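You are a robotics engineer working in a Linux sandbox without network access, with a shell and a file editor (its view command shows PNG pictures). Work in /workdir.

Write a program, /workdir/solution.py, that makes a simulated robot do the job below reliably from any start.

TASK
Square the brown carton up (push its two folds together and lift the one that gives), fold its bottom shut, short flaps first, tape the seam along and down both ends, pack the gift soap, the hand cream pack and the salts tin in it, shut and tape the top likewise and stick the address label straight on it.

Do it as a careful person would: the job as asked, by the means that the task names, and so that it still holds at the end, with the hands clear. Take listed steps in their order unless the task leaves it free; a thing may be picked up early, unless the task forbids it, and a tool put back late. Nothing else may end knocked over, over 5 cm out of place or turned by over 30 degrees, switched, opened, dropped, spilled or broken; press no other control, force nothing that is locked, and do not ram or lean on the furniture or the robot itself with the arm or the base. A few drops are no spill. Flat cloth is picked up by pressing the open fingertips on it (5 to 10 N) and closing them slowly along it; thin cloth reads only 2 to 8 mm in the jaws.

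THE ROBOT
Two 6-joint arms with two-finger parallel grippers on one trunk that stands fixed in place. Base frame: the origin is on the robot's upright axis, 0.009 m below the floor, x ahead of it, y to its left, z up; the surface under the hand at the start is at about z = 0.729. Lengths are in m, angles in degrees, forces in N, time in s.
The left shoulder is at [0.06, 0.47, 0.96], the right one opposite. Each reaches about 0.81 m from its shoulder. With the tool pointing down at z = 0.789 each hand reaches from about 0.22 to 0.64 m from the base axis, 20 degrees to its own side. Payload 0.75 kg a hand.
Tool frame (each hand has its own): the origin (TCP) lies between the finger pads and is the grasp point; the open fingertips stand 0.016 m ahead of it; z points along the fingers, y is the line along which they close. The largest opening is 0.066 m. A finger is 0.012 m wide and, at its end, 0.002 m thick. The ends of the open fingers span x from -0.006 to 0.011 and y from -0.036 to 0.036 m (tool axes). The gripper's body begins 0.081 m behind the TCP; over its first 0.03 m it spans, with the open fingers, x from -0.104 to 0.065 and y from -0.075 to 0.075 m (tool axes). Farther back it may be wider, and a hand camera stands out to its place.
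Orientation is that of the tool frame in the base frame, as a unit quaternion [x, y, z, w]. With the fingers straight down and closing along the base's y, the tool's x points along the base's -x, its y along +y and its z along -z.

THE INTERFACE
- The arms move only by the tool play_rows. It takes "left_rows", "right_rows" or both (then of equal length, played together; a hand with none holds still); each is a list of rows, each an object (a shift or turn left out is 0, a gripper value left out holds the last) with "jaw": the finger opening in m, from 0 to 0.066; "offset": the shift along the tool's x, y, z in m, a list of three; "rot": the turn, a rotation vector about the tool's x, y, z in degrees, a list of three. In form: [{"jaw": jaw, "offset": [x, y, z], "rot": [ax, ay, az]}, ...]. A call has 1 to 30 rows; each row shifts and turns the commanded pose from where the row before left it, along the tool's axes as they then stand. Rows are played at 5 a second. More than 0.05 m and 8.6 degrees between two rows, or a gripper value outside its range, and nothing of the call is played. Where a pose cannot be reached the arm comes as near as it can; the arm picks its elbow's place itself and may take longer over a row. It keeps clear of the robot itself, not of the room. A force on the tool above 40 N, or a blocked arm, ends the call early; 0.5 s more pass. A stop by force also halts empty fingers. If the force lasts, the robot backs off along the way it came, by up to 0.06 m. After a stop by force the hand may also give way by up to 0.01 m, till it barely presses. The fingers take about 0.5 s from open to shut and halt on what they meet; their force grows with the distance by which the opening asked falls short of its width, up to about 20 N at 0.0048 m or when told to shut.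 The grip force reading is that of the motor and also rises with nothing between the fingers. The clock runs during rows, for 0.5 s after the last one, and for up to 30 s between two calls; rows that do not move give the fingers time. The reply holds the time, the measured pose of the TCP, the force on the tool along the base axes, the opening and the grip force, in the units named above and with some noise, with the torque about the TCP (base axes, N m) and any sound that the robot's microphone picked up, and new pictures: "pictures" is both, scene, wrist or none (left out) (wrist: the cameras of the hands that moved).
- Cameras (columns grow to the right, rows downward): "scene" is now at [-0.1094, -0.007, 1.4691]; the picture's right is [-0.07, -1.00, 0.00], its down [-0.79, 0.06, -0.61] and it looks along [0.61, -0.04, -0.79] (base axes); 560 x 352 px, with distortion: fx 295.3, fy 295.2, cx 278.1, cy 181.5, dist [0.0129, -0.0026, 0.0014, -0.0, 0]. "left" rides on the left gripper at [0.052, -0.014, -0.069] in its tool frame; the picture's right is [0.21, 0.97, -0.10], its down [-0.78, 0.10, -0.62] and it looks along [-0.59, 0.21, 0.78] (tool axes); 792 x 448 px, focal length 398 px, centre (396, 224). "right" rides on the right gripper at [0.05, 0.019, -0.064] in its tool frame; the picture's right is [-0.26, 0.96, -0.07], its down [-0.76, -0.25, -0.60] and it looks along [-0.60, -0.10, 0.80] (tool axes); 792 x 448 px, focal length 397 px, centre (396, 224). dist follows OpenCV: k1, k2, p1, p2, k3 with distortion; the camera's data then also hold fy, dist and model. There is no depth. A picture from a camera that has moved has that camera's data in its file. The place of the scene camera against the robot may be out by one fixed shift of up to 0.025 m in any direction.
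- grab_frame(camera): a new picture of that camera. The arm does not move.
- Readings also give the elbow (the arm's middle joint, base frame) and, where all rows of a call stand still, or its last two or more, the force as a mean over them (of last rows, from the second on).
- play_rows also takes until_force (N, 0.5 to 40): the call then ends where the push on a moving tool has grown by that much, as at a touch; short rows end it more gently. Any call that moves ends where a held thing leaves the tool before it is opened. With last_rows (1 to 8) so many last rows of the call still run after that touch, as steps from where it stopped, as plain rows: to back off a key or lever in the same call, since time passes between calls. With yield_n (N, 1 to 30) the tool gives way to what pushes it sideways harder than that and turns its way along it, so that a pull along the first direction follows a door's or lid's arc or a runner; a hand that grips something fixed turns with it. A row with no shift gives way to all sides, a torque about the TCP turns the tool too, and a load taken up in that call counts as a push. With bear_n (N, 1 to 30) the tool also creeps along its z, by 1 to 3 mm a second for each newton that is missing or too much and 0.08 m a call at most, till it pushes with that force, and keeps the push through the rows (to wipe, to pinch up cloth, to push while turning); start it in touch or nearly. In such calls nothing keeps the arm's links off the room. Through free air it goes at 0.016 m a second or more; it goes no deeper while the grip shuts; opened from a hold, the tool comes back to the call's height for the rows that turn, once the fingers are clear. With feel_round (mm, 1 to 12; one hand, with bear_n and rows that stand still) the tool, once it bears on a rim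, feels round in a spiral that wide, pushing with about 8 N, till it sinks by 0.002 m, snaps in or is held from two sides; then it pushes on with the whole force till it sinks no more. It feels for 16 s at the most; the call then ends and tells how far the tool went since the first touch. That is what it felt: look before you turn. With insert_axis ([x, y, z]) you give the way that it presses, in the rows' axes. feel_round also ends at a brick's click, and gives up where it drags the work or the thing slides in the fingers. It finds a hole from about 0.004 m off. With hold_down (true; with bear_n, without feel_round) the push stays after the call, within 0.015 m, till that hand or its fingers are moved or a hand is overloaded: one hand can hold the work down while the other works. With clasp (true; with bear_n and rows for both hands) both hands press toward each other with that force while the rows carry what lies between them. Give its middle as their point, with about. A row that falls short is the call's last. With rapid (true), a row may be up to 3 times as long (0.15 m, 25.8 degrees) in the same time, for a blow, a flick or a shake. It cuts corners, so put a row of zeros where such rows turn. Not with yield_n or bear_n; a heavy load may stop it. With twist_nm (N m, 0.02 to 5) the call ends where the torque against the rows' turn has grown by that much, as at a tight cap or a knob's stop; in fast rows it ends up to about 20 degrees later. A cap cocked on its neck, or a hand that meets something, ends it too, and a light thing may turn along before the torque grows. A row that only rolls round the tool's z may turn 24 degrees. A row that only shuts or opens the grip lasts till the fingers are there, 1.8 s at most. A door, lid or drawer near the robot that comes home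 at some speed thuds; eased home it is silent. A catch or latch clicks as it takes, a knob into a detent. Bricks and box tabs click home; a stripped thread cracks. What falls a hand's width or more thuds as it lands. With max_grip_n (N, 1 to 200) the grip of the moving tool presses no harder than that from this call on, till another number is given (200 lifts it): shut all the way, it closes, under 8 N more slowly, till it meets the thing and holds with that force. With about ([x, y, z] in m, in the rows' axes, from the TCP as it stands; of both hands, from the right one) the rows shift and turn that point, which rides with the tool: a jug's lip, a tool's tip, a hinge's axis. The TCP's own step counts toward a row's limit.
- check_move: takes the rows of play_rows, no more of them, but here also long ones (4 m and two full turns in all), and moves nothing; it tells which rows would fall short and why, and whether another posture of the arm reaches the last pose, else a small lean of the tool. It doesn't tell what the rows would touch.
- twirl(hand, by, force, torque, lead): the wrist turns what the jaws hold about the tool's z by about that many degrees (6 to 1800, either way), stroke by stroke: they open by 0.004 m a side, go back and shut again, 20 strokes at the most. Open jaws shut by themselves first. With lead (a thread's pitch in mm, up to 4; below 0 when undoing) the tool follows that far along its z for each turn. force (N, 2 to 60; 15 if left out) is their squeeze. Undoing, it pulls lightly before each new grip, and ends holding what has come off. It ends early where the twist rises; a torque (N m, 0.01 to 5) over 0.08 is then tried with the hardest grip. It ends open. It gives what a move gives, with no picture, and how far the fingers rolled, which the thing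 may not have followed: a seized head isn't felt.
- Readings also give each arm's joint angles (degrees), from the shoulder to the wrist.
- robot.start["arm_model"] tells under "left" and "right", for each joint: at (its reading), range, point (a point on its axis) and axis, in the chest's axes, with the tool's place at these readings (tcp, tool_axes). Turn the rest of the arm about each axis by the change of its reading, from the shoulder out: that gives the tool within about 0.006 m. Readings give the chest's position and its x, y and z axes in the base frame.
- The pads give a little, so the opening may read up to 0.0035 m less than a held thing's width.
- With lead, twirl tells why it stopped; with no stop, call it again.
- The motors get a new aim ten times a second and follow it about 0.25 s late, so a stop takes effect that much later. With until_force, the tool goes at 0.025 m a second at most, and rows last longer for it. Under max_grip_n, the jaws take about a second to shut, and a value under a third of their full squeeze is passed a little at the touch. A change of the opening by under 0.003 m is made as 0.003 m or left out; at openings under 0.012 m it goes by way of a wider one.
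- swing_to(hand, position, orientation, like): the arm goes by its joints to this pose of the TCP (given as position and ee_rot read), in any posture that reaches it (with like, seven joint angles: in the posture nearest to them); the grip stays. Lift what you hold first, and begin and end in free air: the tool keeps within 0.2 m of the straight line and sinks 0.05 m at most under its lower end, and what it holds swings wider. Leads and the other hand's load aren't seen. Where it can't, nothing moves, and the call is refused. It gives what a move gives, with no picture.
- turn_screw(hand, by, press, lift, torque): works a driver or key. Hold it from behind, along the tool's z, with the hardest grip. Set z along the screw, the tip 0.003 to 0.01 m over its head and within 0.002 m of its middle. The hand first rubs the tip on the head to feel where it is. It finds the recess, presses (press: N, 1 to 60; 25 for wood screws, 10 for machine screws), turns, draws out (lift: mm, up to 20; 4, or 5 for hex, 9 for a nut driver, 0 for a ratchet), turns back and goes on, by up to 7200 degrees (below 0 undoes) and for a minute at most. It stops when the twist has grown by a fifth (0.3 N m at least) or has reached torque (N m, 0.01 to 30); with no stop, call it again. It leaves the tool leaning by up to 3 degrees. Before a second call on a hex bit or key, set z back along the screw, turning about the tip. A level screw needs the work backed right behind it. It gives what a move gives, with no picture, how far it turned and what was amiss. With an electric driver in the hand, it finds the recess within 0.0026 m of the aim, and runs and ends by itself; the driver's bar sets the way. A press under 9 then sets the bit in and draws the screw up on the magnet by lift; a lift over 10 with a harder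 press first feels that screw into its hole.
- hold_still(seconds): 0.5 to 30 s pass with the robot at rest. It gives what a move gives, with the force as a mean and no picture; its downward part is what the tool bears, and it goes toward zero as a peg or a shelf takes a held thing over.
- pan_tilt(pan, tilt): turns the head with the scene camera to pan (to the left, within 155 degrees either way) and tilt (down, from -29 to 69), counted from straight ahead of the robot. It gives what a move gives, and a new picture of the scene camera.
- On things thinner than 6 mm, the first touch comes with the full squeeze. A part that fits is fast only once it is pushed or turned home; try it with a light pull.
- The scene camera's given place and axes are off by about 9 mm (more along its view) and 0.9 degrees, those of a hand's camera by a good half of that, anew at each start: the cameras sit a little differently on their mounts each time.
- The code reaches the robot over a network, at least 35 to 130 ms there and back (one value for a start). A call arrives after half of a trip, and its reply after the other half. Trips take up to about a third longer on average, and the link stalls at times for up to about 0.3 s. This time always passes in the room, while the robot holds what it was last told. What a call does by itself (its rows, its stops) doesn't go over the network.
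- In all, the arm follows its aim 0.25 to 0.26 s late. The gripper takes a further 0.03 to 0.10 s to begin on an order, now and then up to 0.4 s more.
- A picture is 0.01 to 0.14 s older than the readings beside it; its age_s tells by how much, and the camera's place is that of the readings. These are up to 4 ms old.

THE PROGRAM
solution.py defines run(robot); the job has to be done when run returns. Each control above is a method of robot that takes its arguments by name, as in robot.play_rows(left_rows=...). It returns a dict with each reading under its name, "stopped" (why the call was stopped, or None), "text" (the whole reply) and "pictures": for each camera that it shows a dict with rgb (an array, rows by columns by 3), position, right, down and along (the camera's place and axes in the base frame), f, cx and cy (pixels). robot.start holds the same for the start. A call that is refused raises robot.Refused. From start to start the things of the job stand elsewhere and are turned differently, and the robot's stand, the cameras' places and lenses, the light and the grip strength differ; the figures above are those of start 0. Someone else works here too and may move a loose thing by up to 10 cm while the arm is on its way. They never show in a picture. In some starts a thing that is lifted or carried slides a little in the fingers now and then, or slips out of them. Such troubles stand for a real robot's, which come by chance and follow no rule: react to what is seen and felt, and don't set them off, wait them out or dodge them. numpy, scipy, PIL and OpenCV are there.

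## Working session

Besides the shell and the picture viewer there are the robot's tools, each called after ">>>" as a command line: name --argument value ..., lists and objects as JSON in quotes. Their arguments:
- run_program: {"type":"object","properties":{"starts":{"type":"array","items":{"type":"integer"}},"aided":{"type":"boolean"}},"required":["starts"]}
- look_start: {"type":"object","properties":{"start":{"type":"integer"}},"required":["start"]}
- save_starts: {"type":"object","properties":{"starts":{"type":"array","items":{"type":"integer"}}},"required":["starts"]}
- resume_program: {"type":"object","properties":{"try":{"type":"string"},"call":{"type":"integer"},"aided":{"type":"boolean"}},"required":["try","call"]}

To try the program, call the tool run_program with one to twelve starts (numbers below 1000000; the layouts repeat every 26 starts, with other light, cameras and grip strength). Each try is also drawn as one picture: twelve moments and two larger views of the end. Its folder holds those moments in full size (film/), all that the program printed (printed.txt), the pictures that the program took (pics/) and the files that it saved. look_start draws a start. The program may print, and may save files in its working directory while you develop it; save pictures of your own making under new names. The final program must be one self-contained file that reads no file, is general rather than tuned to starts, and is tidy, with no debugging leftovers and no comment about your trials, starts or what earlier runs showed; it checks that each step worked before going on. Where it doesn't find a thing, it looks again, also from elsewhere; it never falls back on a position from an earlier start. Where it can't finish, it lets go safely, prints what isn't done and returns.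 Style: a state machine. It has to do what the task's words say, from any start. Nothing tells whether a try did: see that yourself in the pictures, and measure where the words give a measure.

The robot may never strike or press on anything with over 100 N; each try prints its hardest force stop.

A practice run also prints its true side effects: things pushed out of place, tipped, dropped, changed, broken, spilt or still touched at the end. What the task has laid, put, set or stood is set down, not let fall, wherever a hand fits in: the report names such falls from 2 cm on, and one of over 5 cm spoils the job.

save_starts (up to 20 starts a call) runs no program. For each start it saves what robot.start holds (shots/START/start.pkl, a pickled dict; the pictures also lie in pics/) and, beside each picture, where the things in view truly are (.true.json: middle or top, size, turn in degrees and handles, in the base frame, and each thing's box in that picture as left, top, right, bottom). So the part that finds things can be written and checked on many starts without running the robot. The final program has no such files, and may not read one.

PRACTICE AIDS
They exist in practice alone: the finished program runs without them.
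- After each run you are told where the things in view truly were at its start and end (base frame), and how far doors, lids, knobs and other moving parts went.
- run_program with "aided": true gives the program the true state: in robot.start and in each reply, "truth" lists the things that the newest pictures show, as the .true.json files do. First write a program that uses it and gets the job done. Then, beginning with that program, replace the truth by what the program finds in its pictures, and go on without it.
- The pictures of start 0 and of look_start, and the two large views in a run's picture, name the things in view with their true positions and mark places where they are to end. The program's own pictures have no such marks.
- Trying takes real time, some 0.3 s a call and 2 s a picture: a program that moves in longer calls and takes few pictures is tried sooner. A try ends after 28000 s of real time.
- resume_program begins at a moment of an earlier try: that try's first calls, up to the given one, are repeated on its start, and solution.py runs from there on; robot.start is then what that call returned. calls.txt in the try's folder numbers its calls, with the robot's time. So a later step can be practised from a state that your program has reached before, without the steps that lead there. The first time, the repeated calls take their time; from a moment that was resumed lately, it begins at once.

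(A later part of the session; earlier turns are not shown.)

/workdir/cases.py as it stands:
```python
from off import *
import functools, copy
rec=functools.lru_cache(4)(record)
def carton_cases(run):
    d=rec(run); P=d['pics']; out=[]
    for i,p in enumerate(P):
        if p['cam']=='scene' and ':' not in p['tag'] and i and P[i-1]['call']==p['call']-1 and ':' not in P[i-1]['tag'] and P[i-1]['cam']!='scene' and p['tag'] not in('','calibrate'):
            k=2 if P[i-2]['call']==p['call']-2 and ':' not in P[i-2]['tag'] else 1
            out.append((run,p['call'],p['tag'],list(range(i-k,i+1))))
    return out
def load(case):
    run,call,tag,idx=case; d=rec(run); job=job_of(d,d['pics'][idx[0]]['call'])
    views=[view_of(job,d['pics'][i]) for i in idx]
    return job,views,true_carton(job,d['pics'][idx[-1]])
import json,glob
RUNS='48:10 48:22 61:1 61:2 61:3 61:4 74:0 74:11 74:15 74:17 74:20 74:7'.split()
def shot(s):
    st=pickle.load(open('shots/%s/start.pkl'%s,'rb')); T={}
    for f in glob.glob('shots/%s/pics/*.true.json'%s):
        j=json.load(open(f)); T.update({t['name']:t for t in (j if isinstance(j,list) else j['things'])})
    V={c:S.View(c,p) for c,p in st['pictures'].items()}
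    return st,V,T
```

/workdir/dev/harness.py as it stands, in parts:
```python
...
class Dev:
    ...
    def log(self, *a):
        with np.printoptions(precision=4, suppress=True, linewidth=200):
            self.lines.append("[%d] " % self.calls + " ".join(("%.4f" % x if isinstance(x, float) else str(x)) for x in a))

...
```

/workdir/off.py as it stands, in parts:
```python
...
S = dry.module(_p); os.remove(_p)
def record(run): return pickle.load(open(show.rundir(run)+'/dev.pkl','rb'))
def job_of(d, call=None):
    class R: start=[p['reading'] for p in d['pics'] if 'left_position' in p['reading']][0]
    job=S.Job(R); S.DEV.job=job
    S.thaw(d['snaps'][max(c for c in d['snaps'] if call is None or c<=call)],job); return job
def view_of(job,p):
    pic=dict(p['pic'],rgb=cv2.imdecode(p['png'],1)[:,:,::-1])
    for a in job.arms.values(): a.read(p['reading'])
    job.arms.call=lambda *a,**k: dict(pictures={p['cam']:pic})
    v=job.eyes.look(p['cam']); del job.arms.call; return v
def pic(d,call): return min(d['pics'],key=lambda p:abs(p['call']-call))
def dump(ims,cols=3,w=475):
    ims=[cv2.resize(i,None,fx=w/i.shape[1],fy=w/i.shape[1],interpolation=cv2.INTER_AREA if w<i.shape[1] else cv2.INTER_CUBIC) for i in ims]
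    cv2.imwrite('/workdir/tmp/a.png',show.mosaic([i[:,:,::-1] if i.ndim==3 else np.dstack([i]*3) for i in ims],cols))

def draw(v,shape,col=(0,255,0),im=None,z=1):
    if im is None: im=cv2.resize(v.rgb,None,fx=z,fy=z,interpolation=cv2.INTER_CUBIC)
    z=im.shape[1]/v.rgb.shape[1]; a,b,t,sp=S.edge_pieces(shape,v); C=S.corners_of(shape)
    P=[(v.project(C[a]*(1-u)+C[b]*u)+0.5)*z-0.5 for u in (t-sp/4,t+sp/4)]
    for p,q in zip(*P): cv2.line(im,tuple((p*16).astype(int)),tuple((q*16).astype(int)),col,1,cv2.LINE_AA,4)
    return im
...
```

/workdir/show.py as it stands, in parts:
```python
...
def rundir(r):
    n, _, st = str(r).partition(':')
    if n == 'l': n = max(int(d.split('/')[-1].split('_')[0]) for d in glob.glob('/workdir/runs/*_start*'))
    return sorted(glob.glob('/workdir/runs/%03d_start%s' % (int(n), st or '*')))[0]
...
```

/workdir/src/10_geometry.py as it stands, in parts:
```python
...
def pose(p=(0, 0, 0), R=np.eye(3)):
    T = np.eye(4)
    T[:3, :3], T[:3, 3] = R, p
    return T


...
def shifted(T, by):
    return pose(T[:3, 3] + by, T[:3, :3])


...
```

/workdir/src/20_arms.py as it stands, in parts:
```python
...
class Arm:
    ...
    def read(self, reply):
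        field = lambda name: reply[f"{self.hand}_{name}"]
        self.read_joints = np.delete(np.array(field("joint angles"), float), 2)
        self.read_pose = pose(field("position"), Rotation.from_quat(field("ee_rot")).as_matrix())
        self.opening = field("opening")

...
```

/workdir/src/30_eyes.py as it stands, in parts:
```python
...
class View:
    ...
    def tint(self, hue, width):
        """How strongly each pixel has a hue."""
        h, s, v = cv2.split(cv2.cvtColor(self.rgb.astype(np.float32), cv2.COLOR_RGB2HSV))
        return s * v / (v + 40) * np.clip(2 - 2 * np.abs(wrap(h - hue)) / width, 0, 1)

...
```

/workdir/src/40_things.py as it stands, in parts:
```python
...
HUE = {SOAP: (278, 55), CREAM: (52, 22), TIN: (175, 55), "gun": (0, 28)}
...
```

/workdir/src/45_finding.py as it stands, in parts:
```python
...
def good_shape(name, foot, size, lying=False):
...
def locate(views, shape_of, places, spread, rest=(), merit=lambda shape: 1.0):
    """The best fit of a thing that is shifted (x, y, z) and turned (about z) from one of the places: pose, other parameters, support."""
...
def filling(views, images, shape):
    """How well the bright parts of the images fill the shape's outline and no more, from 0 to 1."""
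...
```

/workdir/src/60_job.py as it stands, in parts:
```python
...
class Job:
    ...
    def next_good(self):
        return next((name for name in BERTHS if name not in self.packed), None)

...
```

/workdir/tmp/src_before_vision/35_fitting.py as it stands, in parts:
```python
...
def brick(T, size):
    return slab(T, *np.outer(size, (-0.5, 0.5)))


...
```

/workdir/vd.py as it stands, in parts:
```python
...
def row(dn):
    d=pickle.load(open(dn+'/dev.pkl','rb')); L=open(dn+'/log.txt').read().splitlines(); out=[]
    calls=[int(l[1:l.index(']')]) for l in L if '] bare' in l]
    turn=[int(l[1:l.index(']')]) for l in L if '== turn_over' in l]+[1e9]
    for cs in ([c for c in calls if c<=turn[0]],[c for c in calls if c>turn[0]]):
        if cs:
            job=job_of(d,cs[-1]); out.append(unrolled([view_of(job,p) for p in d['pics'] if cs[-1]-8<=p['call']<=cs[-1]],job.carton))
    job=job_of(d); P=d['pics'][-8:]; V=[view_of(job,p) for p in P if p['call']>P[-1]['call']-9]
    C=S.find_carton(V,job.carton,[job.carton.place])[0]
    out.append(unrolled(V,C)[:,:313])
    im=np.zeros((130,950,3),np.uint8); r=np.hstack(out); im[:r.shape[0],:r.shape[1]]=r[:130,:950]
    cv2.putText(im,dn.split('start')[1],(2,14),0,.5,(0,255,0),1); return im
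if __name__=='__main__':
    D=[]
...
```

>>> run_program --starts '[49,42,31,41,46,50,35,38]' --aided true

```text
start 49: the program ran to its end; ended at 989 s after 709 calls; force stops 0; side effects: none; picture: runs/079_start49/film.png
truly, at the start (base frame, m): brown carton middle [0.406, 0.01, 0.716], turned -101.0 degrees; gift soap middle [0.476, 0.282, 0.736], turned 121.0 degrees; brown carton inside top [0.362, 0.019, 0.793], turned -101.0 degrees; hand cream pack middle [0.399, 0.272, 0.737], turned -55.0 degrees; salts tin middle [0.318, 0.258, 0.74], turned -94.0 degrees; address label middle [0.353, -0.46, 0.798], turned -99.0 degrees; brown carton back bottom flap middle [0.29, -0.12, 0.725], turned to 0.0 degrees (shut 90.0, open 0.0); brown carton back wall middle [0.377, -0.137, 0.725], turned to 178.0 degrees (shut 90.0, open 0.0); brown carton front bottom flap middle [0.319, 0.027, 0.716], turned to 0.0 degrees (shut 90.0, open 0.0); brown carton left bottom flap middle [0.33, 0.061, 0.723], turned to 0.0 degrees (shut 90.0, open 0.0); brown carton left wall middle [0.413, 0.045, 0.723], turned to 2.0 degrees (shut 90.0, open 0.0); order tray middle [0.401, 0.272, 0.72], turned 83.0 degrees; brown carton back top flap middle [0.465, -0.154, 0.725], turned to 0.0 degrees (shut 90.0, open 0.0); brown carton front top flap middle [0.493, -0.007, 0.716], turned to 0.0 degrees (shut 90.0, open 0.0); brown carton left top flap middle [0.496, 0.029, 0.723], turned to 0.0 degrees (shut 90.0, open 0.0); red tape gun middle [0.368, -0.315, 0.751], turned -9.0 degrees
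truly, at the end (base frame, m): brown carton middle [0.401, 0.071, 0.767], turned -23.0 degrees; gift soap middle [0.476, 0.282, 0.736], turned 121.0 degrees; brown carton inside top [0.371, 0.001, 0.722], turned -23.0 degrees; hand cream pack middle [0.399, 0.272, 0.737], turned -55.0 degrees; salts tin middle [0.318, 0.258, 0.74], turned -94.0 degrees; address label middle [0.353, -0.46, 0.798], turned -99.0 degrees; brown carton front top flap middle [0.401, 0.071, 0.856], turned to 1.1 degrees (shut 90.0, open 0.0); brown carton left top flap middle [0.272, 0.043, 0.852], turned to 1.3 degrees (shut 90.0, open 0.0); order tray middle [0.401, 0.272, 0.72], turned 83.0 degrees; brown carton left wall middle [0.271, 0.043, 0.767], turned to 87.4 degrees (shut 90.0, open 0.0); brown carton back top flap middle [0.347, -0.072, 0.856], turned to -0.0 degrees (shut 90.0, open 0.0); brown carton front bottom flap middle [0.386, 0.036, 0.716], turned to 90.3 degrees (shut 90.0, open 0.0); brown carton right top flap middle [0.477, -0.044, 0.852], turned to -0.0 degrees (shut 90.0, open 0.0); red tape gun middle [0.42, -0.311, 0.751], turned -4.0 degrees; label feeder middle [0.379, -0.464, 0.76], turned -99.0 degrees; brown carton back wall middle [0.347, -0.072, 0.767], turned to 92.6 degrees (shut 90.0, open 0.0)
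truly, parts that move: brown carton back bottom flap turns from 90 (shut) to 0 (open) degrees: 0 at the start, -8.5 to 90.4 on the way, 90.3 at the end; brown carton back wall turns from 90 (shut) to 0 (open) degrees: 178 at the start, 45 to 178 on the way, 92.6 at the end; brown carton front bottom flap turns from 90 (shut) to 0 (open) degrees: 0 at the start, 0 to 90.3 on the way, 90.3 at the end; brown carton left bottom flap turns from 90 (shut) to 0 (open) degrees: 0 at the start, 0 to 147.1 on the way, 90 at the end; brown carton left wall turns from 90 (shut) to 0 (open) degrees: 2 at the start, 2 to 135 on the way, 87.4 at the end; brown carton back top flap turns from 90 (shut) to 0 (open) degrees: 0 at the start, -2.8 to 1.4 on the way, -0 at the end; brown carton front top flap turns from 90 (shut) to 0 (open) degrees: 0 at the start, 0 to 2.8 on the way, 1.1 at the end; brown carton left top flap turns from 90 (shut) to 0 (open) degrees: 0 at the start, 0 to 2 on the way, 1.3 at the end
Not done: packing the goods, shutting and taping the top, sticking the label on, putting the tape gun back

start 42: the program ran to its end; ended at 805 s after 596 calls; force stops 0; side effects: none; picture: runs/079_start42/film.png
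truly, at the start (base frame, m): gift soap middle [0.412, 0.348, 0.741], turned 149.0 degrees; brown carton inside top [0.312, 0.096, 0.799], turned -89.0 degrees; hand cream pack middle [0.445, 0.409, 0.742], turned 142.0 degrees; salts tin middle [0.445, 0.482, 0.747], turned 20.0 degrees; address label middle [0.393, -0.422, 0.803], turned -95.0 degrees; order tray middle [0.433, 0.411, 0.726], turned -10.0 degrees; brown carton back bottom flap middle [0.27, -0.054, 0.731], turned to 0.0 degrees (shut 90.0, open 0.0); brown carton back wall middle [0.359, -0.053, 0.731], turned to 178.0 degrees (shut 90.0, open 0.0); brown carton front bottom flap middle [0.268, 0.095, 0.722], turned to 0.0 degrees (shut 90.0, open 0.0); brown carton left bottom flap middle [0.271, 0.131, 0.728], turned to 0.0 degrees (shut 90.0, open 0.0); brown carton back top flap middle [0.448, -0.052, 0.731], turned to 0.0 degrees (shut 90.0, open 0.0); brown carton left wall middle [0.356, 0.132, 0.728], turned to 2.0 degrees (shut 90.0, open 0.0); brown carton left top flap middle [0.441, 0.133, 0.728], turned to 0.0 degrees (shut 90.0, open 0.0); brown carton front top flap middle [0.445, 0.098, 0.722], turned to 0.0 degrees (shut 90.0, open 0.0); carton leaflet middle [0.703, 0.349, 0.853], turned -89.0 degrees; red tape gun middle [0.399, -0.277, 0.757], turned -5.0 degrees
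truly, at the end (base frame, m): brown carton middle [0.418, 0.074, 0.772], turned -24.0 degrees; gift soap middle [0.428, -0.024, 0.743], turned -86.0 degrees; brown carton inside top [0.387, 0.004, 0.728], turned -24.0 degrees; hand cream pack middle [0.361, 0.004, 0.744], turned -73.0 degrees; address label middle [0.393, -0.422, 0.803], turned -95.0 degrees; brown carton back top flap middle [0.362, -0.068, 0.861], turned to 0.5 degrees (shut 90.0, open 0.0); red tape gun middle [0.4, -0.273, 0.757], turned -3.0 degrees; label feeder middle [0.419, -0.424, 0.766], turned -95.0 degrees; tape board middle [0.394, -0.352, 0.724], turned -95.0 degrees; brown carton back wall middle [0.361, -0.069, 0.772], turned to 92.6 degrees (shut 90.0, open 0.0); order tray middle [0.433, 0.411, 0.726], turned -10.0 degrees; brown carton right top flap middle [0.492, -0.042, 0.857], turned to 0.0 degrees (shut 90.0, open 0.0); brown carton left top flap middle [0.287, 0.048, 0.857], turned to -1.1 degrees (shut 90.0, open 0.0); brown carton right wall middle [0.492, -0.043, 0.772], turned to 87.4 degrees (shut 90.0, open 0.0); brown carton front top flap middle [0.418, 0.075, 0.861], turned to -0.4 degrees (shut 90.0, open 0.0); brown carton left wall middle [0.287, 0.048, 0.772], turned to 87.4 degrees (shut 90.0, open 0.0)
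truly, parts that move: brown carton back bottom flap turns from 90 (shut) to 0 (open) degrees: 0 at the start, -4.2 to 90.4 on the way, 90.2 at the end; brown carton back wall turns from 90 (shut) to 0 (open) degrees: 178 at the start, 45 to 178 on the way, 92.6 at the end; brown carton front bottom flap turns from 90 (shut) to 0 (open) degrees: 0 at the start, 0 to 90.3 on the way, 90.2 at the end; brown carton left bottom flap turns from 90 (shut) to 0 (open) degrees: 0 at the start, 0 to 146 on the way, 89.9 at the end; brown carton back top flap turns from 90 (shut) to 0 (open) degrees: 0 at the start, -3.1 to 1.1 on the way, 0.5 at the end; brown carton left wall turns from 90 (shut) to 0 (open) degrees: 2 at the start, 2 to 135 on the way, 87.4 at the end; brown carton left top flap turns from 90 (shut) to 0 (open) degrees: 0 at the start, -1.1 to 3.2 on the way, -1.1 at the end; brown carton front top flap turns from 90 (shut) to 0 (open) degrees: 0 at the start, -0.4 to 1.2 on the way, -0.4 at the end
square_up: the carton does not open between the fingers
return_gun: right hand out of reach, approached as far as the arm can
take_good: the salts tin is not to be seen
take_good: the salts tin is not to be seen
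take_good: the salts tin is not to be seen

start 31: the program ran to its end; ended at 1143 s after 835 calls; force stops 0; side effects: none; picture: runs/079_start31/film.png
truly, at the start (base frame, m): brown carton middle [0.402, 0.048, 0.716], turned -101.0 degrees; gift soap middle [0.486, 0.334, 0.734], turned -88.0 degrees; brown carton inside top [0.358, 0.056, 0.793], turned -101.0 degrees; hand cream pack middle [0.37, 0.352, 0.736], turned -81.0 degrees; salts tin middle [0.312, 0.325, 0.741], turned -119.0 degrees; address label middle [0.43, -0.434, 0.798], turned -96.0 degrees; brown carton back wall middle [0.375, -0.099, 0.725], turned to 178.0 degrees (shut 90.0, open 0.0); brown carton back bottom flap middle [0.287, -0.083, 0.725], turned to 0.0 degrees (shut 90.0, open 0.0); brown carton front bottom flap middle [0.315, 0.064, 0.716], turned to 0.0 degrees (shut 90.0, open 0.0); brown carton left wall middle [0.408, 0.083, 0.723], turned to 2.0 degrees (shut 90.0, open 0.0); brown carton left bottom flap middle [0.325, 0.098, 0.723], turned to 0.0 degrees (shut 90.0, open 0.0); brown carton back top flap middle [0.462, -0.115, 0.725], turned to 0.0 degrees (shut 90.0, open 0.0); brown carton front top flap middle [0.489, 0.032, 0.716], turned to 0.0 degrees (shut 90.0, open 0.0); brown carton left top flap middle [0.492, 0.067, 0.723], turned to 0.0 degrees (shut 90.0, open 0.0); order tray middle [0.392, 0.346, 0.72], turned 92.0 degrees; red tape gun middle [0.439, -0.289, 0.751], turned -6.0 degrees
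truly, at the end (base frame, m): address label middle [0.381, -0.046, 0.819], turned -116.0 degrees; red tape gun middle [0.435, -0.289, 0.751], turned -3.0 degrees; brown carton left top flap middle [0.326, 0.019, 0.814], turned to 89.9 degrees (shut 90.0, open 0.0); brown carton back top flap middle [0.377, -0.05, 0.817], turned to 90.2 degrees (shut 90.0, open 0.0); order tray middle [0.392, 0.346, 0.72], turned 92.0 degrees; brown carton front top flap middle [0.406, 0.021, 0.817], turned to 90.2 degrees (shut 90.0, open 0.0); label feeder middle [0.456, -0.437, 0.76], turned -96.0 degrees; brown carton back wall middle [0.36, -0.084, 0.767], turned to 92.0 degrees (shut 90.0, open 0.0); tape board middle [0.432, -0.364, 0.718], turned -96.0 degrees; brown carton left wall middle [0.291, 0.035, 0.767], turned to 88.0 degrees (shut 90.0, open 0.0); brown carton right top flap middle [0.457, -0.048, 0.814], turned to 89.9 degrees (shut 90.0, open 0.0); brown carton right wall middle [0.492, -0.064, 0.767], turned to 88.0 degrees (shut 90.0, open 0.0); brown carton back bottom flap middle [0.377, -0.05, 0.716], turned to 90.0 degrees (shut 90.0, open 0.0); carton leaflet middle [0.674, 0.369, 0.847], turned -88.0 degrees
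truly, parts that move: brown carton back wall turns from 90 (shut) to 0 (open) degrees: 178 at the start, 45 to 178 on the way, 92 at the end; brown carton back bottom flap turns from 90 (shut) to 0 (open) degrees: 0 at the start, -5.8 to 90.4 on the way, 90 at the end; brown carton front bottom flap turns from 90 (shut) to 0 (open) degrees: 0 at the start, 0 to 90.4 on the way, 90 at the end; brown carton left wall turns from 90 (shut) to 0 (open) degrees: 2 at the start, 2 to 135 on the way, 88 at the end; brown carton left bottom flap turns from 90 (shut) to 0 (open) degrees: 0 at the start, 0 to 145.3 on the way, 89.8 at the end; brown carton back top flap turns from 90 (shut) to 0 (open) degrees: 0 at the start, -2.5 to 90.3 on the way, 90.2 at the end; brown carton front top flap turns from 90 (shut) to 0 (open) degrees: 0 at the start, -0.6 to 90.3 on the way, 90.2 at the end; brown carton left top flap turns from 90 (shut) to 0 (open) degrees: 0 at the start, 0 to 127.3 on the way, 89.9 at the end

start 41: the program ran to its end; ended at 1133 s after 834 calls; force stops 0; side effects: none; picture: runs/079_start41/film.png
truly, at the start (base frame, m): brown carton middle [0.483, 0.067, 0.73], turned -94.0 degrees; gift soap middle [0.403, 0.439, 0.748], turned -168.0 degrees; brown carton inside top [0.438, 0.07, 0.807], turned -94.0 degrees; hand cream pack middle [0.458, 0.381, 0.751], turned 23.0 degrees; salts tin middle [0.491, 0.307, 0.755], turned 43.0 degrees; address label middle [0.509, -0.408, 0.812], turned -95.0 degrees; brown carton back bottom flap middle [0.384, -0.077, 0.74], turned to 0.0 degrees (shut 90.0, open 0.0); brown carton front bottom flap middle [0.394, 0.073, 0.73], turned to 0.0 degrees (shut 90.0, open 0.0);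 brown carton back wall middle [0.472, -0.083, 0.74], turned to 178.0 degrees (shut 90.0, open 0.0); brown carton left bottom flap middle [0.4, 0.108, 0.737], turned to 0.0 degrees (shut 90.0, open 0.0); brown carton left wall middle [0.485, 0.102, 0.737], turned to 2.0 degrees (shut 90.0, open 0.0); brown carton back top flap middle [0.561, -0.089, 0.74], turned to 0.0 degrees (shut 90.0, open 0.0); order tray middle [0.451, 0.369, 0.734], turned -153.0 degrees; brown carton front top flap middle [0.571, 0.061, 0.73], turned to 0.0 degrees (shut 90.0, open 0.0); brown carton left top flap middle [0.57, 0.096, 0.737], turned to 0.0 degrees (shut 90.0, open 0.0); red tape gun middle [0.516, -0.263, 0.766], turned -5.0 degrees
truly, at the end (base frame, m): address label middle [0.37, -0.049, 0.834], turned -114.0 degrees; brown carton left top flap middle [0.313, 0.018, 0.828], turned to 89.9 degrees (shut 90.0, open 0.0); brown carton front top flap middle [0.392, 0.023, 0.832], turned to 90.2 degrees (shut 90.0, open 0.0); brown carton left wall middle [0.277, 0.032, 0.781], turned to 87.5 degrees (shut 90.0, open 0.0); brown carton back top flap middle [0.366, -0.05, 0.832], turned to 90.2 degrees (shut 90.0, open 0.0); order tray middle [0.451, 0.369, 0.734], turned -153.0 degrees; brown carton back wall middle [0.351, -0.085, 0.781], turned to 92.5 degrees (shut 90.0, open 0.0); brown carton right top flap middle [0.446, -0.045, 0.828], turned to 89.9 degrees (shut 90.0, open 0.0); red tape gun middle [0.518, -0.262, 0.766], turned -1.0 degrees; label feeder middle [0.535, -0.411, 0.774], turned -95.0 degrees; tape board middle [0.511, -0.338, 0.733], turned -95.0 degrees; brown carton right wall middle [0.481, -0.059, 0.781], turned to 87.5 degrees (shut 90.0, open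 0.0); brown carton back bottom flap middle [0.366, -0.05, 0.73], turned to 90.0 degrees (shut 90.0, open 0.0)
truly, parts that move: brown carton back bottom flap turns from 90 (shut) to 0 (open) degrees: 0 at the start, -3.2 to 90.3 on the way, 90 at the end; brown carton front bottom flap turns from 90 (shut) to 0 (open) degrees: 0 at the start, 0 to 90.3 on the way, 90 at the end; brown carton back wall turns from 90 (shut) to 0 (open) degrees: 178 at the start, 45 to 178 on the way, 92.5 at the end; brown carton left bottom flap turns from 90 (shut) to 0 (open) degrees: 0 at the start, 0 to 146.2 on the way, 89.7 at the end; brown carton left wall turns from 90 (shut) to 0 (open) degrees: 2 at the start, 2 to 135 on the way, 87.5 at the end; brown carton back top flap turns from 90 (shut) to 0 (open) degrees: 0 at the start, -2.1 to 90.3 on the way, 90.2 at the end; brown carton front top flap turns from 90 (shut) to 0 (open) degrees: 0 at the start, -0.1 to 90.3 on the way, 90.2 at the end; brown carton left top flap turns from 90 (shut) to 0 (open) degrees: 0 at the start, 0 to 128.7 on the way, 89.9 at the end

start 46: the program ran to its end; ended at 1080 s after 820 calls; force stops 0; side effects: none; picture: runs/079_start46/film.png
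truly, at the start (base frame, m): gift soap middle [0.548, 0.294, 0.734], turned -82.0 degrees; brown carton inside top [0.371, 0.057, 0.792], turned -76.0 degrees; hand cream pack middle [0.461, 0.318, 0.734], turned -78.0 degrees; salts tin middle [0.387, 0.282, 0.74], turned -113.0 degrees; address label middle [0.481, -0.449, 0.796], turned -87.0 degrees; brown carton back bottom flap middle [0.363, -0.099, 0.724], turned to 0.0 degrees (shut 90.0, open 0.0); order tray middle [0.463, 0.302, 0.719], turned 93.0 degrees; brown carton back wall middle [0.449, -0.078, 0.724], turned to 178.0 degrees (shut 90.0, open 0.0); brown carton front bottom flap middle [0.328, 0.047, 0.715], turned to 0.0 degrees (shut 90.0, open 0.0); brown carton left bottom flap middle [0.323, 0.082, 0.721], turned to 0.0 degrees (shut 90.0, open 0.0); brown carton back top flap middle [0.536, -0.057, 0.724], turned to 0.0 degrees (shut 90.0, open 0.0); brown carton left wall middle [0.406, 0.102, 0.721], turned to 2.0 degrees (shut 90.0, open 0.0); carton leaflet middle [0.735, 0.32, 0.846], turned -91.0 degrees; red tape gun middle [0.467, -0.304, 0.75], turned 3.0 degrees; brown carton front top flap middle [0.5, 0.089, 0.715], turned to 0.0 degrees (shut 90.0, open 0.0); brown carton left top flap middle [0.488, 0.122, 0.721], turned to 0.0 degrees (shut 90.0, open 0.0)
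truly, at the end (base frame, m): address label middle [0.384, -0.049, 0.818], turned -115.0 degrees; brown carton left top flap middle [0.324, 0.017, 0.812], turned to 89.9 degrees (shut 90.0, open 0.0); red tape gun middle [0.468, -0.301, 0.75], turned 5.0 degrees; brown carton back top flap middle [0.376, -0.053, 0.816], turned to 90.2 degrees (shut 90.0, open 0.0); brown carton front top flap middle [0.404, 0.019, 0.816], turned to 90.2 degrees (shut 90.0, open 0.0); order tray middle [0.463, 0.302, 0.719], turned 93.0 degrees; brown carton back wall middle [0.359, -0.087, 0.765], turned to 92.6 degrees (shut 90.0, open 0.0); brown carton left wall middle [0.289, 0.032, 0.766], turned to 87.4 degrees (shut 90.0, open 0.0); tape board middle [0.472, -0.38, 0.717], turned -87.0 degrees; brown carton right top flap middle [0.455, -0.051, 0.812], turned to 89.9 degrees (shut 90.0, open 0.0); label feeder middle [0.507, -0.448, 0.759], turned -87.0 degrees; brown carton right wall middle [0.49, -0.066, 0.766], turned to 87.4 degrees (shut 90.0, open 0.0); brown carton back bottom flap middle [0.376, -0.053, 0.715], turned to 90.0 degrees (shut 90.0, open 0.0)
truly, parts that move: brown carton back bottom flap turns from 90 (shut) to 0 (open) degrees: 0 at the start, -5.6 to 90.3 on the way, 90 at the end; brown carton back wall turns from 90 (shut) to 0 (open) degrees: 178 at the start, 45 to 178 on the way, 92.6 at the end; brown carton front bottom flap turns from 90 (shut) to 0 (open) degrees: 0 at the start, -0.1 to 90.3 on the way, 90 at the end; brown carton left bottom flap turns from 90 (shut) to 0 (open) degrees: 0 at the start, 0 to 145.3 on the way, 89.8 at the end; brown carton back top flap turns from 90 (shut) to 0 (open) degrees: 0 at the start, -1.6 to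 90.3 on the way, 90.2 at the end; brown carton left wall turns from 90 (shut) to 0 (open) degrees: 2 at the start, 2 to 135 on the way, 87.4 at the end; brown carton front top flap turns from 90 (shut) to 0 (open) degrees: 0 at the start, 0 to 90.3 on the way, 90.2 at the end; brown carton left top flap turns from 90 (shut) to 0 (open) degrees: 0 at the start, 0 to 127.3 on the way, 89.9 at the end

start 50: the program ran to its end; ended at 1106 s after 836 calls; force stops 0; side effects: none; picture: runs/079_start50/film.png
truly, at the start (base frame, m): brown carton middle [0.5, 0.024, 0.722], turned -103.0 degrees; gift soap middle [0.386, 0.313, 0.741], turned 54.0 degrees; brown carton inside top [0.456, 0.034, 0.799], turned -103.0 degrees; hand cream pack middle [0.46, 0.309, 0.742], turned 59.0 degrees; salts tin middle [0.522, 0.254, 0.748], turned 169.0 degrees; address label middle [0.449, -0.477, 0.803], turned -96.0 degrees; brown carton back bottom flap middle [0.38, -0.102, 0.731], turned to 0.0 degrees (shut 90.0, open 0.0); brown carton back wall middle [0.466, -0.122, 0.731], turned to 178.0 degrees (shut 90.0, open 0.0); order tray middle [0.468, 0.293, 0.726], turned -106.0 degrees; brown carton front bottom flap middle [0.413, 0.044, 0.722], turned to 0.0 degrees (shut 90.0, open 0.0); brown carton left bottom flap middle [0.425, 0.078, 0.728], turned to 0.0 degrees (shut 90.0, open 0.0); brown carton back top flap middle [0.553, -0.141, 0.731], turned to 0.0 degrees (shut 90.0, open 0.0); red tape gun middle [0.458, -0.332, 0.757], turned -6.0 degrees; brown carton left wall middle [0.508, 0.059, 0.728], turned to 2.0 degrees (shut 90.0, open 0.0); brown carton front top flap middle [0.586, 0.005, 0.722], turned to 0.0 degrees (shut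 90.0, open 0.0); brown carton left top flap middle [0.59, 0.04, 0.728], turned to 0.0 degrees (shut 90.0, open 0.0)
truly, at the end (base frame, m): brown carton middle [0.425, 0.055, 0.773], turned -26.0 degrees; address label middle [0.387, -0.049, 0.825], turned -115.0 degrees; red tape gun middle [0.462, -0.33, 0.757], turned -6.0 degrees; brown carton back top flap middle [0.381, -0.052, 0.823], turned to 90.2 degrees (shut 90.0, open 0.0); brown carton left top flap middle [0.329, 0.017, 0.819], turned to 89.9 degrees (shut 90.0, open 0.0); brown carton back wall middle [0.365, -0.087, 0.772], turned to 92.6 degrees (shut 90.0, open 0.0); brown carton front top flap middle [0.408, 0.02, 0.823], turned to 90.2 degrees (shut 90.0, open 0.0); order tray middle [0.468, 0.293, 0.726], turned -106.0 degrees; tape board middle [0.452, -0.407, 0.724], turned -96.0 degrees; brown carton left wall middle [0.294, 0.032, 0.773], turned to 87.4 degrees (shut 90.0, open 0.0); brown carton right top flap middle [0.461, -0.049, 0.819], turned to 89.9 degrees (shut 90.0, open 0.0); label feeder middle [0.475, -0.48, 0.766], turned -96.0 degrees; brown carton right wall middle [0.496, -0.064, 0.773], turned to 87.4 degrees (shut 90.0, open 0.0)
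truly, parts that move: brown carton back bottom flap turns from 90 (shut) to 0 (open) degrees: 0 at the start, -6.3 to 90.3 on the way, 90 at the end; brown carton back wall turns from 90 (shut) to 0 (open) degrees: 178 at the start, 45 to 178 on the way, 92.6 at the end; brown carton front bottom flap turns from 90 (shut) to 0 (open) degrees: 0 at the start, 0 to 90.3 on the way, 90 at the end; brown carton left bottom flap turns from 90 (shut) to 0 (open) degrees: 0 at the start, 0 to 145.1 on the way, 89.7 at the end; brown carton back top flap turns from 90 (shut) to 0 (open) degrees: 0 at the start, -2.5 to 90.3 on the way, 90.2 at the end; brown carton left wall turns from 90 (shut) to 0 (open) degrees: 2 at the start, 2 to 135 on the way, 87.4 at the end; brown carton front top flap turns from 90 (shut) to 0 (open) degrees: 0 at the start, -0.2 to 90.3 on the way, 90.2 at the end; brown carton left top flap turns from 90 (shut) to 0 (open) degrees: 0 at the start, 0 to 125.8 on the way, 89.9 at the end

start 35: the program ran to its end; ended at 1120 s after 828 calls; force stops 0; side effects: none; picture: runs/079_start35/film.png
truly, at the start (base frame, m): brown carton middle [0.427, 0.105, 0.718], turned -81.0 degrees; gift soap middle [0.428, 0.485, 0.736], turned 48.0 degrees; brown carton inside top [0.383, 0.098, 0.795], turned -81.0 degrees; hand cream pack middle [0.486, 0.41, 0.738], turned 15.0 degrees; salts tin middle [0.465, 0.345, 0.744], turned 7.0 degrees; address label middle [0.512, -0.41, 0.799], turned -92.0 degrees; order tray middle [0.465, 0.421, 0.722], turned -159.0 degrees; brown carton left wall middle [0.421, 0.14, 0.724], turned to 2.0 degrees (shut 90.0, open 0.0); brown carton left bottom flap middle [0.337, 0.127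, 0.724], turned to 0.0 degrees (shut 90.0, open 0.0); brown carton left top flap middle [0.505, 0.153, 0.724], turned to 0.0 degrees (shut 90.0, open 0.0); brown carton back bottom flap middle [0.362, -0.056, 0.727], turned to 0.0 degrees (shut 90.0, open 0.0); brown carton front bottom flap middle [0.339, 0.092, 0.718], turned to 0.0 degrees (shut 90.0, open 0.0); brown carton front top flap middle [0.514, 0.119, 0.718], turned to 0.0 degrees (shut 90.0, open 0.0); brown carton back wall middle [0.45, -0.043, 0.727], turned to 178.0 degrees (shut 90.0, open 0.0); brown carton back top flap middle [0.537, -0.029, 0.727], turned to 0.0 degrees (shut 90.0, open 0.0); carton leaflet middle [0.758, 0.372, 0.849], turned -90.0 degrees
truly, at the end (base frame, m): address label middle [0.379, -0.049, 0.821], turned -113.0 degrees; brown carton left top flap middle [0.318, 0.016, 0.815], turned to 89.9 degrees (shut 90.0, open 0.0); brown carton front top flap middle [0.398, 0.021, 0.819], turned to 90.2 degrees (shut 90.0, open 0.0); brown carton back top flap middle [0.372, -0.052, 0.819], turned to 90.2 degrees (shut 90.0, open 0.0); brown carton left wall middle [0.283, 0.03, 0.769], turned to 87.4 degrees (shut 90.0, open 0.0); brown carton back wall middle [0.356, -0.087, 0.769], turned to 92.6 degrees (shut 90.0, open 0.0); brown carton right top flap middle [0.451, -0.047, 0.815], turned to 89.9 degrees (shut 90.0, open 0.0); red tape gun middle [0.511, -0.263, 0.753], turned -1.0 degrees; order tray middle [0.465, 0.421, 0.722], turned -159.0 degrees; tape board middle [0.509, -0.34, 0.72], turned -92.0 degrees; label feeder middle [0.538, -0.411, 0.762], turned -92.0 degrees; brown carton right wall middle [0.487, -0.062, 0.769], turned to 87.4 degrees (shut 90.0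, open 0.0)
truly, parts that move: brown carton left wall turns from 90 (shut) to 0 (open) degrees: 2 at the start, 2 to 135 on the way, 87.4 at the end; brown carton left bottom flap turns from 90 (shut) to 0 (open) degrees: 0 at the start, 0 to 144.1 on the way, 89.8 at the end; brown carton left top flap turns from 90 (shut) to 0 (open) degrees: 0 at the start, 0 to 126 on the way, 89.9 at the end; brown carton back bottom flap turns from 90 (shut) to 0 (open) degrees: 0 at the start, -4.7 to 90.3 on the way, 90 at the end; brown carton front bottom flap turns from 90 (shut) to 0 (open) degrees: 0 at the start, 0 to 90.3 on the way, 90 at the end; brown carton front top flap turns from 90 (shut) to 0 (open) degrees: 0 at the start, 0 to 90.3 on the way, 90.2 at the end; brown carton back wall turns from 90 (shut) to 0 (open) degrees: 178 at the start, 45 to 178 on the way, 92.6 at the end; brown carton back top flap turns from 90 (shut) to 0 (open) degrees: 0 at the start, -2.4 to 90.3 on the way, 90.2 at the end

start 38: the program ran to its end; ended at 1132 s after 845 calls; force stops 0; side effects: none; picture: runs/079_start38/film.png
truly, at the start (base frame, m): brown carton middle [0.427, 0.041, 0.716], turned -84.0 degrees; gift soap middle [0.398, 0.246, 0.736], turned 99.0 degrees; brown carton inside top [0.383, 0.036, 0.793], turned -84.0 degrees; hand cream pack middle [0.479, 0.251, 0.735], turned 94.0 degrees; salts tin middle [0.549, 0.286, 0.741], turned 65.0 degrees; address label middle [0.462, -0.481, 0.798], turned -95.0 degrees; brown carton back bottom flap middle [0.356, -0.118, 0.725], turned to 0.0 degrees (shut 90.0, open 0.0); brown carton back wall middle [0.444, -0.108, 0.725], turned to 178.0 degrees (shut 90.0, open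 0.0); brown carton front bottom flap middle [0.339, 0.031, 0.716], turned to 0.0 degrees (shut 90.0, open 0.0); brown carton left bottom flap middle [0.339, 0.066, 0.723], turned to 0.0 degrees (shut 90.0, open 0.0); brown carton back top flap middle [0.533, -0.098, 0.725], turned to 0.0 degrees (shut 90.0, open 0.0); brown carton left wall middle [0.423, 0.076, 0.723], turned to 2.0 degrees (shut 90.0, open 0.0); order tray middle [0.479, 0.268, 0.72], turned -85.0 degrees; red tape gun middle [0.467, -0.335, 0.751], turned -5.0 degrees; brown carton front top flap middle [0.516, 0.051, 0.716], turned to 0.0 degrees (shut 90.0, open 0.0); brown carton left top flap middle [0.508, 0.086, 0.723], turned to 0.0 degrees (shut 90.0, open 0.0)
truly, at the end (base frame, m): brown carton middle [0.428, 0.056, 0.767], turned -26.0 degrees; address label middle [0.392, -0.047, 0.819], turned -115.0 degrees; red tape gun middle [0.468, -0.333, 0.751], turned -3.0 degrees; brown carton back top flap middle [0.384, -0.051, 0.817], turned to 90.2 degrees (shut 90.0, open 0.0); brown carton left top flap middle [0.332, 0.018, 0.814], turned to 89.9 degrees (shut 90.0, open 0.0); brown carton back wall middle [0.368, -0.086, 0.767], turned to 92.5 degrees (shut 90.0, open 0.0); brown carton front top flap middle [0.412, 0.021, 0.817], turned to 90.2 degrees (shut 90.0, open 0.0); order tray middle [0.479, 0.268, 0.72], turned -85.0 degrees; brown carton left wall middle [0.297, 0.033, 0.767], turned to 87.5 degrees (shut 90.0, open 0.0); tape board middle [0.463, -0.41, 0.718], turned -95.0 degrees; brown carton right top flap middle [0.464, -0.048, 0.814], turned to 89.9 degrees (shut 90.0, open 0.0); label feeder middle [0.488, -0.483, 0.76], turned -95.0 degrees; brown carton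 right wall middle [0.499, -0.063, 0.767], turned to 87.5 degrees (shut 90.0, open 0.0); brown carton back bottom flap middle [0.384, -0.051, 0.716], turned to 90.0 degrees (shut 90.0, open 0.0)
truly, parts that move: brown carton back bottom flap turns from 90 (shut) to 0 (open) degrees: 0 at the start, -5.2 to 90.3 on the way, 90 at the end; brown carton back wall turns from 90 (shut) to 0 (open) degrees: 178 at the start, 45 to 178 on the way, 92.5 at the end; brown carton front bottom flap turns from 90 (shut) to 0 (open) degrees: 0 at the start, 0 to 90.3 on the way, 90 at the end; brown carton left bottom flap turns from 90 (shut) to 0 (open) degrees: 0 at the start, 0 to 144.3 on the way, 89.8 at the end; brown carton back top flap turns from 90 (shut) to 0 (open) degrees: 0 at the start, -3.2 to 90.3 on the way, 90.2 at the end; brown carton left wall turns from 90 (shut) to 0 (open) degrees: 2 at the start, 2 to 135 on the way, 87.5 at the end; brown carton front top flap turns from 90 (shut) to 0 (open) degrees: 0 at the start, 0 to 90.3 on the way, 90.2 at the end; brown carton left top flap turns from 90 (shut) to 0 (open) degrees: 0 at the start, 0 to 126.2 on the way, 89.9 at the end
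take_good: the fingers have not closed on the gift soap
```

```bash
cd /workdir && ./sm.py 79
```

```text
#31(5) tidy_up {'make_room': 1} sup c 0.62 g 0.83 b 0.80 goods 0.39 lab 0.85 held 0.66 bare [0.0, 0.0] end 4,-33,2 yaw 0 tilt 0 z 2,3 392,-14,7
#35(9) tidy_up {'make_room': 1} sup c 0.59 g 0.84 b 0.63 goods 0.62 lab 0.87 held 0.61 bare [0.0, 0.0] end 8,-33,3 yaw 0 tilt 0 z 3,3 385,-16,7
#38(12) tidy_up {'make_room': 1} sup c 0.60 g 0.83 b 0.64 goods 0.25 lab 0.93 held 0.56 bare [0.0, 0.0] end 7,-32,4 yaw 0 tilt 0 z 4,5 398,-15,7
    [451]  take_good Trouble('the fingers have not closed on the gift soap')
#41(15) tidy_up {'make_room': 1} sup c 0.50 g 0.81 b 0.62 goods 0.51 lab 0.86 held 0.57 bare [0.0, 0.0] end 6,-35,2 yaw -1 tilt 0 z 1,2 379,-13,
#42(16) take_good {'make_room': 3, 'square_up': 1, 'review': 1, 'take_good': 3, 'check_goods': 2} sup c 0.55 g 0.79 b 0.58 goods 0.00 lab - held 0.59 bare [0.0]
    [119]  square_up Trouble('the carton does not open between the fingers')
    [403]  return_gun move play Trouble('right hand out of reach, approached as far as the arm can')
    [566]  take_good see_good Trouble('the salts tin is not to be seen')
    [581]  take_good see_good Trouble('the salts tin is not to be seen')
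    [596]  take_good see_good Trouble('the salts tin is not to be seen')
#46(20) tidy_up {'make_room': 1} sup c 0.61 g 0.83 b 0.69 goods 0.40 lab 0.85 held 0.57 bare [0.0, 0.0] end 8,-33,4 yaw 1 tilt 0 z 4,4 390,-17,7
#49(23) take_good {'make_room': 1, 'take_good': 13} sup c 0.53 g 0.82 b 0.77 goods 0.64 lab - held 0.62 bare [0.0]
#50(24) tidy_up {'make_room': 1} sup c 0.59 g 0.85 b 0.80 goods 0.29 lab 0.91 held 0.58 bare [0.0, 0.0] end 7,-33,2 yaw 1 tilt 0 z 2,2 395,-16,7
```

```bash
cd /workdir && ./lg 79:49 110 | sed -n '/== take_good/,$p' | grep -E "shift|tin" | head -5; echo; for s in 31 35 38 41 42 46 50; do ./lg 79:$s 60 | grep -A3 "== check_goods" | grep found | head -3 | cut -d' ' -f3- | tr '\n' '|'; echo; done; ./lg 79:38 110 | awk '$1>436 && $1<476' | grep -vE "seen| [lr] p "; ./py - <<'E'
from off import *
ims=[]
def at(r,pat,k=0):
    L=open(show.rundir(r)+'/log.txt').read().splitlines(); return [int(l[1:l.index(']')]) for l in L if pat in l][k]
d=record('79:49'); c=at('79:49','shift',2); job=job_of(d,c); v=view_of(job,pic(d,c)); g=job.goods[S.TIN]; im=v.rgb.copy(); im[v.hidden>0]//=2; ims.append(draw(v,[S.brick(g.place,g.size)],im=im))
for r in ('79:42','79:50'):
    d=record(r); c=at(r,'== check_goods')+2; job=job_of(d,c); v=view_of(job,pic(d,c)); ims.append(v.rgb)
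d=record('79:38'); c=449; ims.append(view_of(job_of(d,c),pic(d,451)).rgb)
dump(ims,2,480)
E
```

```text
414 found salts tin 3,0,4 5 0.70 2,2,2
425 shift 1.3,2.2,-0.7 0.31
433 found salts tin 3,-0,3 1 0.70 2,2,1
442 shift 0.3,-0.9,-0.1 0.26
450 found salts tin 3,-0,3 4 0.71 3,3,0

salts tin -0,-0,-1 31 0.39 -0,-0,-1|gift soap -0,-0,0 0 0.79 0,0,1|ream pack 1,-18,2 -0 0.48 6,1,1|
salts tin -0,-1,-4 -1 0.62 1,1,-4|gift soap 1,-0,-3 -0 0.76 1,1,-2|ream pack 1,-1,0 0 0.83 1,2,-2|
salts tin 1,-2,-4 35 0.25 2,2,-5|gift soap 5,-1,-0 -1 0.56 0,-8,-2|ream pack 1,-0,1 1 0.72 -2,-0,1|
salts tin -2,-0,-6 -0 0.51 2,2,-5|gift soap -0,-1,-2 -0 0.63 -0,0,-0|ream pack 0,-1,-1 -0 0.93 1,3,-1|
salts tin -308,4,-727 -20 0.00 2,2,0|gift soap -428,27,-726 -4 0.00 1,1,-1|ream pack -361,-1,-726 -17 0.00 1,1,-1|
salts tin 1,-0,-1 -41 0.40 -0,-0,-0|gift soap -1,1,2 -0 0.70 0,-0,1|ream pack 1,1,2 0 0.89 1,2,2|
salts tin -0,-1,-5 -13 0.29 1,1,-4|gift soap 2,-1,-3 0 0.65 0,2,-3|ream pack 1,0,2 -0 0.89 1,2,1|
440 found gift soap -4,-1,-2 -0 0.63 1,-8,-2
442 found ream pack 2,-0,-2 1 0.85 2,0,0
448 shift -1.2,3.3,-0.2 0.60
451 gift  shut hand 4,0,-1 box -97,241 foot 5 tilt 24 j61.9
451 TROUBLE take_good:1617 Trouble('the fingers have not closed on the gift soap')
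456 == put_good t=615
464 gift  in hand 4,-1,-1 box 44,-11 foot 55 tilt 24 j61.9
465  390,-14,767 y-23 t0 a88
467 gift  down hand 4,-1,-1 box 48,-12 foot 11 tilt 24 j61.9
468  390,-14,767 y-23 t0 a88
472 gift  left hand 76,22,182 box 50,-11 foot 8 tilt 0 j65.9
472 == take_good t=642
```

View /workdir/tmp/a.png

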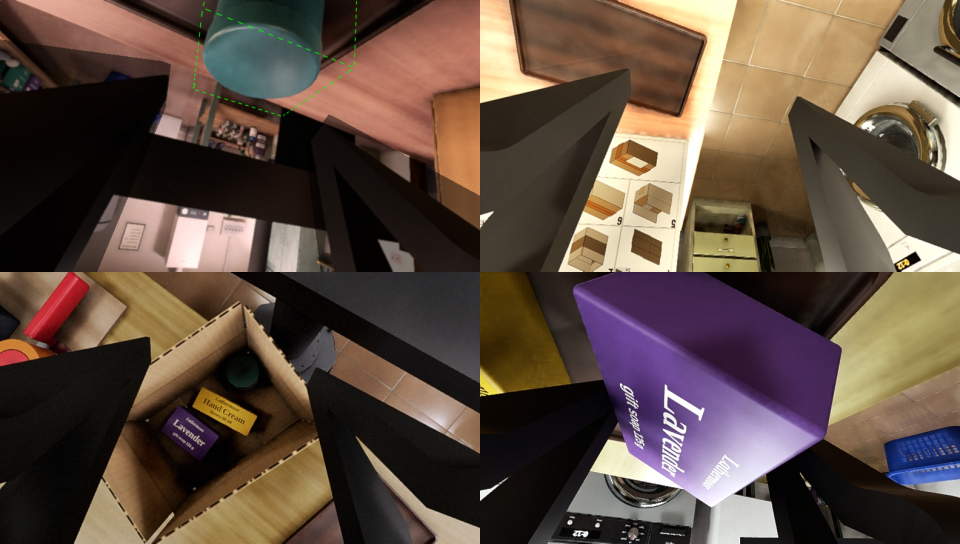

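```bash
cd /workdir && ./df tint; sed -n '/^def fit_shape/,$p' src/35_fitting.py; cat > t7.py <<'E'
from cases import *
def hover_cases():
    f='/workdir/tmp/hover.pkl'
    out=[]
    for dn in sorted(glob.glob('/workdir/runs/07[79]_start*')):
        d=pickle.load(open(dn+'/dev.pkl','rb')); L=open(dn+'/log.txt').read().splitlines(); P=d['pics']
        for c in [int(l[1:l.index(']')]) for l in L if '] shift' in l and '.' in l][:3]:
            i=[k for k,p in enumerate(P) if p['call']==c][0]; assert P[i-2]['cam']=='left'
            out.append((dn.split('start')[1],dict(pics=[P[i-2],P[i-1],P[i]],snaps={c:d['snaps'][c]})))
    pickle.dump(out,open(f,'wb'))
def cases():
    for s,d in pickle.load(open('/workdir/tmp/hover.pkl','rb')):
        job=job_of(d); V=[view_of(job,p) for p in d['pics']]; n=job.next_good(); t=d['pics'][-1]['truth'][n]
        yield s,job,V,n,t
if __name__=='__main__':
    hover_cases()
    for s,job,V,n,t in cases():
        g=job.goods[n]; sh=lambda T:S.good_shape(n,S.shifted(T,-g.size[2]/2*S.EZ),g.size); y=job.arms['left'].pose[:3,1]; c=t['centre']+job.bias
        P,_,sup=S.locate(V[2:],sh,[g.place],(.002,.002,.0005,1))
        print(s,n[:4],'%.0f>%.0f w%.0f %.0f/%.0f'%(1e3*(g.middle-c)@y,1e3*(P[:3,3]-c)@y,1e3*(g.size[1]-t['size'][1]),100*sup,100*S.filling(V[2:],[V[2].tint(*S.HUE[n])],sh(P))),end=' | ' if n!=S.CREAM else '\n')
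E
./py t7.py
```

```text
    def tint(self, hue, width):
        """How strongly each pixel has a hue."""
        h, s, v = cv2.split(cv2.cvtColor(self.rgb.astype(np.float32), cv2.COLOR_RGB2HSV))
        return s * v / (v + 40) * np.clip(2 - 2 * np.abs(wrap(h - hue)) / width, 0, 1)
def fit_shape(views, shape_of, guess, spread, scales=(1, 0.35, 0.1)):
    """Seeks the parameters, about so far from the guess, at which the shape's edges lie on those of the pictures.

    Gives them and the share of the edges that the pictures bear out."""
    random, x, spread, support = np.random.default_rng(0), vec(*guess), vec(*spread), 0.0
    for scale in scales:
        shape, bins = shape_of(x), 61 + int(100 * scale)
        changes = np.array([corners_of(shape_of(x + d)) - corners_of(shape) for d in np.diag(0.01 * spread)]) * 100 * scale
        motion, peaks, leeway = map(np.concatenate, zip(*[edge_profiles(view, shape, changes, bins) for view in views]))
        if len(peaks) < 12:
            return x, 0.0
        rows, per_unit = np.arange(len(peaks)) * bins, (bins - 1) / 5
        best = np.vstack([0 * x, random.normal(0, 1, (1200, len(x))) * random.uniform(0.3, 1.1, (1200, 1))])
        for blur, stride in ((0.3, 0.4), (0.2, 0.2), (0.13, 0.1), (0.13, 0.03)):
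            merit = ndimage.gaussian_filter1d(peaks, blur * per_unit) * blur * per_unit * 2.5
            merit = np.tanh(merit).ravel().astype(np.float32)
            for _ in range(3):
                steps = random.normal(0, stride, (200, len(x))) * random.choice([0, 1, 1, 3], (200, len(x)), p=[0.5, 0.2, 0.2, 0.1])
                tried = np.vstack([best, best[random.integers(0, 20, 200)] + steps])
                place = np.clip((tried @ motion.T + 2.5) * per_unit + 0.5, 0, bins - 1).astype(int)
                score = merit[rows + place].sum(1) - 0.002 * len(peaks) * (((x - guess) / spread + tried * scale) ** 2).sum(1)
                best = tried[np.argsort(-score)[:20]]
        x = x + best[0] * scale * spread
        miss = (np.linspace(-2.5, 2.5, bins) - (motion @ best[0])[:, None]) * leeway[:, None]
        support = (peaks * (np.abs(miss) < 1.5)).max(1).mean()
    return x, support


0 salt 5>4 w1 81/93 | 0 gift -6>-4 w1 95/90 | 0 hand 4>4 w-0 69/88
11 salt 1>1 w2 77/95 | 11 gift 1>-1 w1 76/91 | 11 hand -0>1 w1 89/96
4 salt 1>2 w0 99/97 | 4 gift 0>0 w-0 99/92 | 4 hand -1>-1 w0 98/92
31 salt 1>1 w1 73/80 | 31 gift -0>-2 w0 89/90 | 31 hand -1>-1 w1 92/93
35 salt 0>2 w1 83/83 | 35 gift -2>-1 w0 92/94 | 35 hand -1>-0 w1 97/96
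38 salt -1>-1 w1 73/87 | 38 gift 4>5 w-8 76/79 | 38 hand -1>-1 w0 96/94
41 salt -1>0 w3 84/71 | 41 gift 0>1 w1 98/93 | 41 hand 2>-1 w-1 72/91
42 salt 2>1 w2 82/83 | 42 gift -1>-1 w1 98/85 | 42 hand -0>-1 w1 99/96
46 salt -1>-1 w1 83/87 | 46 gift -1>-2 w1 79/88 | 46 hand -2>-0 w2 98/93
49 salt -0>-2 w2 36/86 | 49 salt -0>1 w2 30/85 | 49 salt 0>-2 w3 42/86 | 50 salt -1>-1 w2 83/78 | 50 gift 0>2 w3 97/92 | 50 hand 2>1 w2 93/87
```

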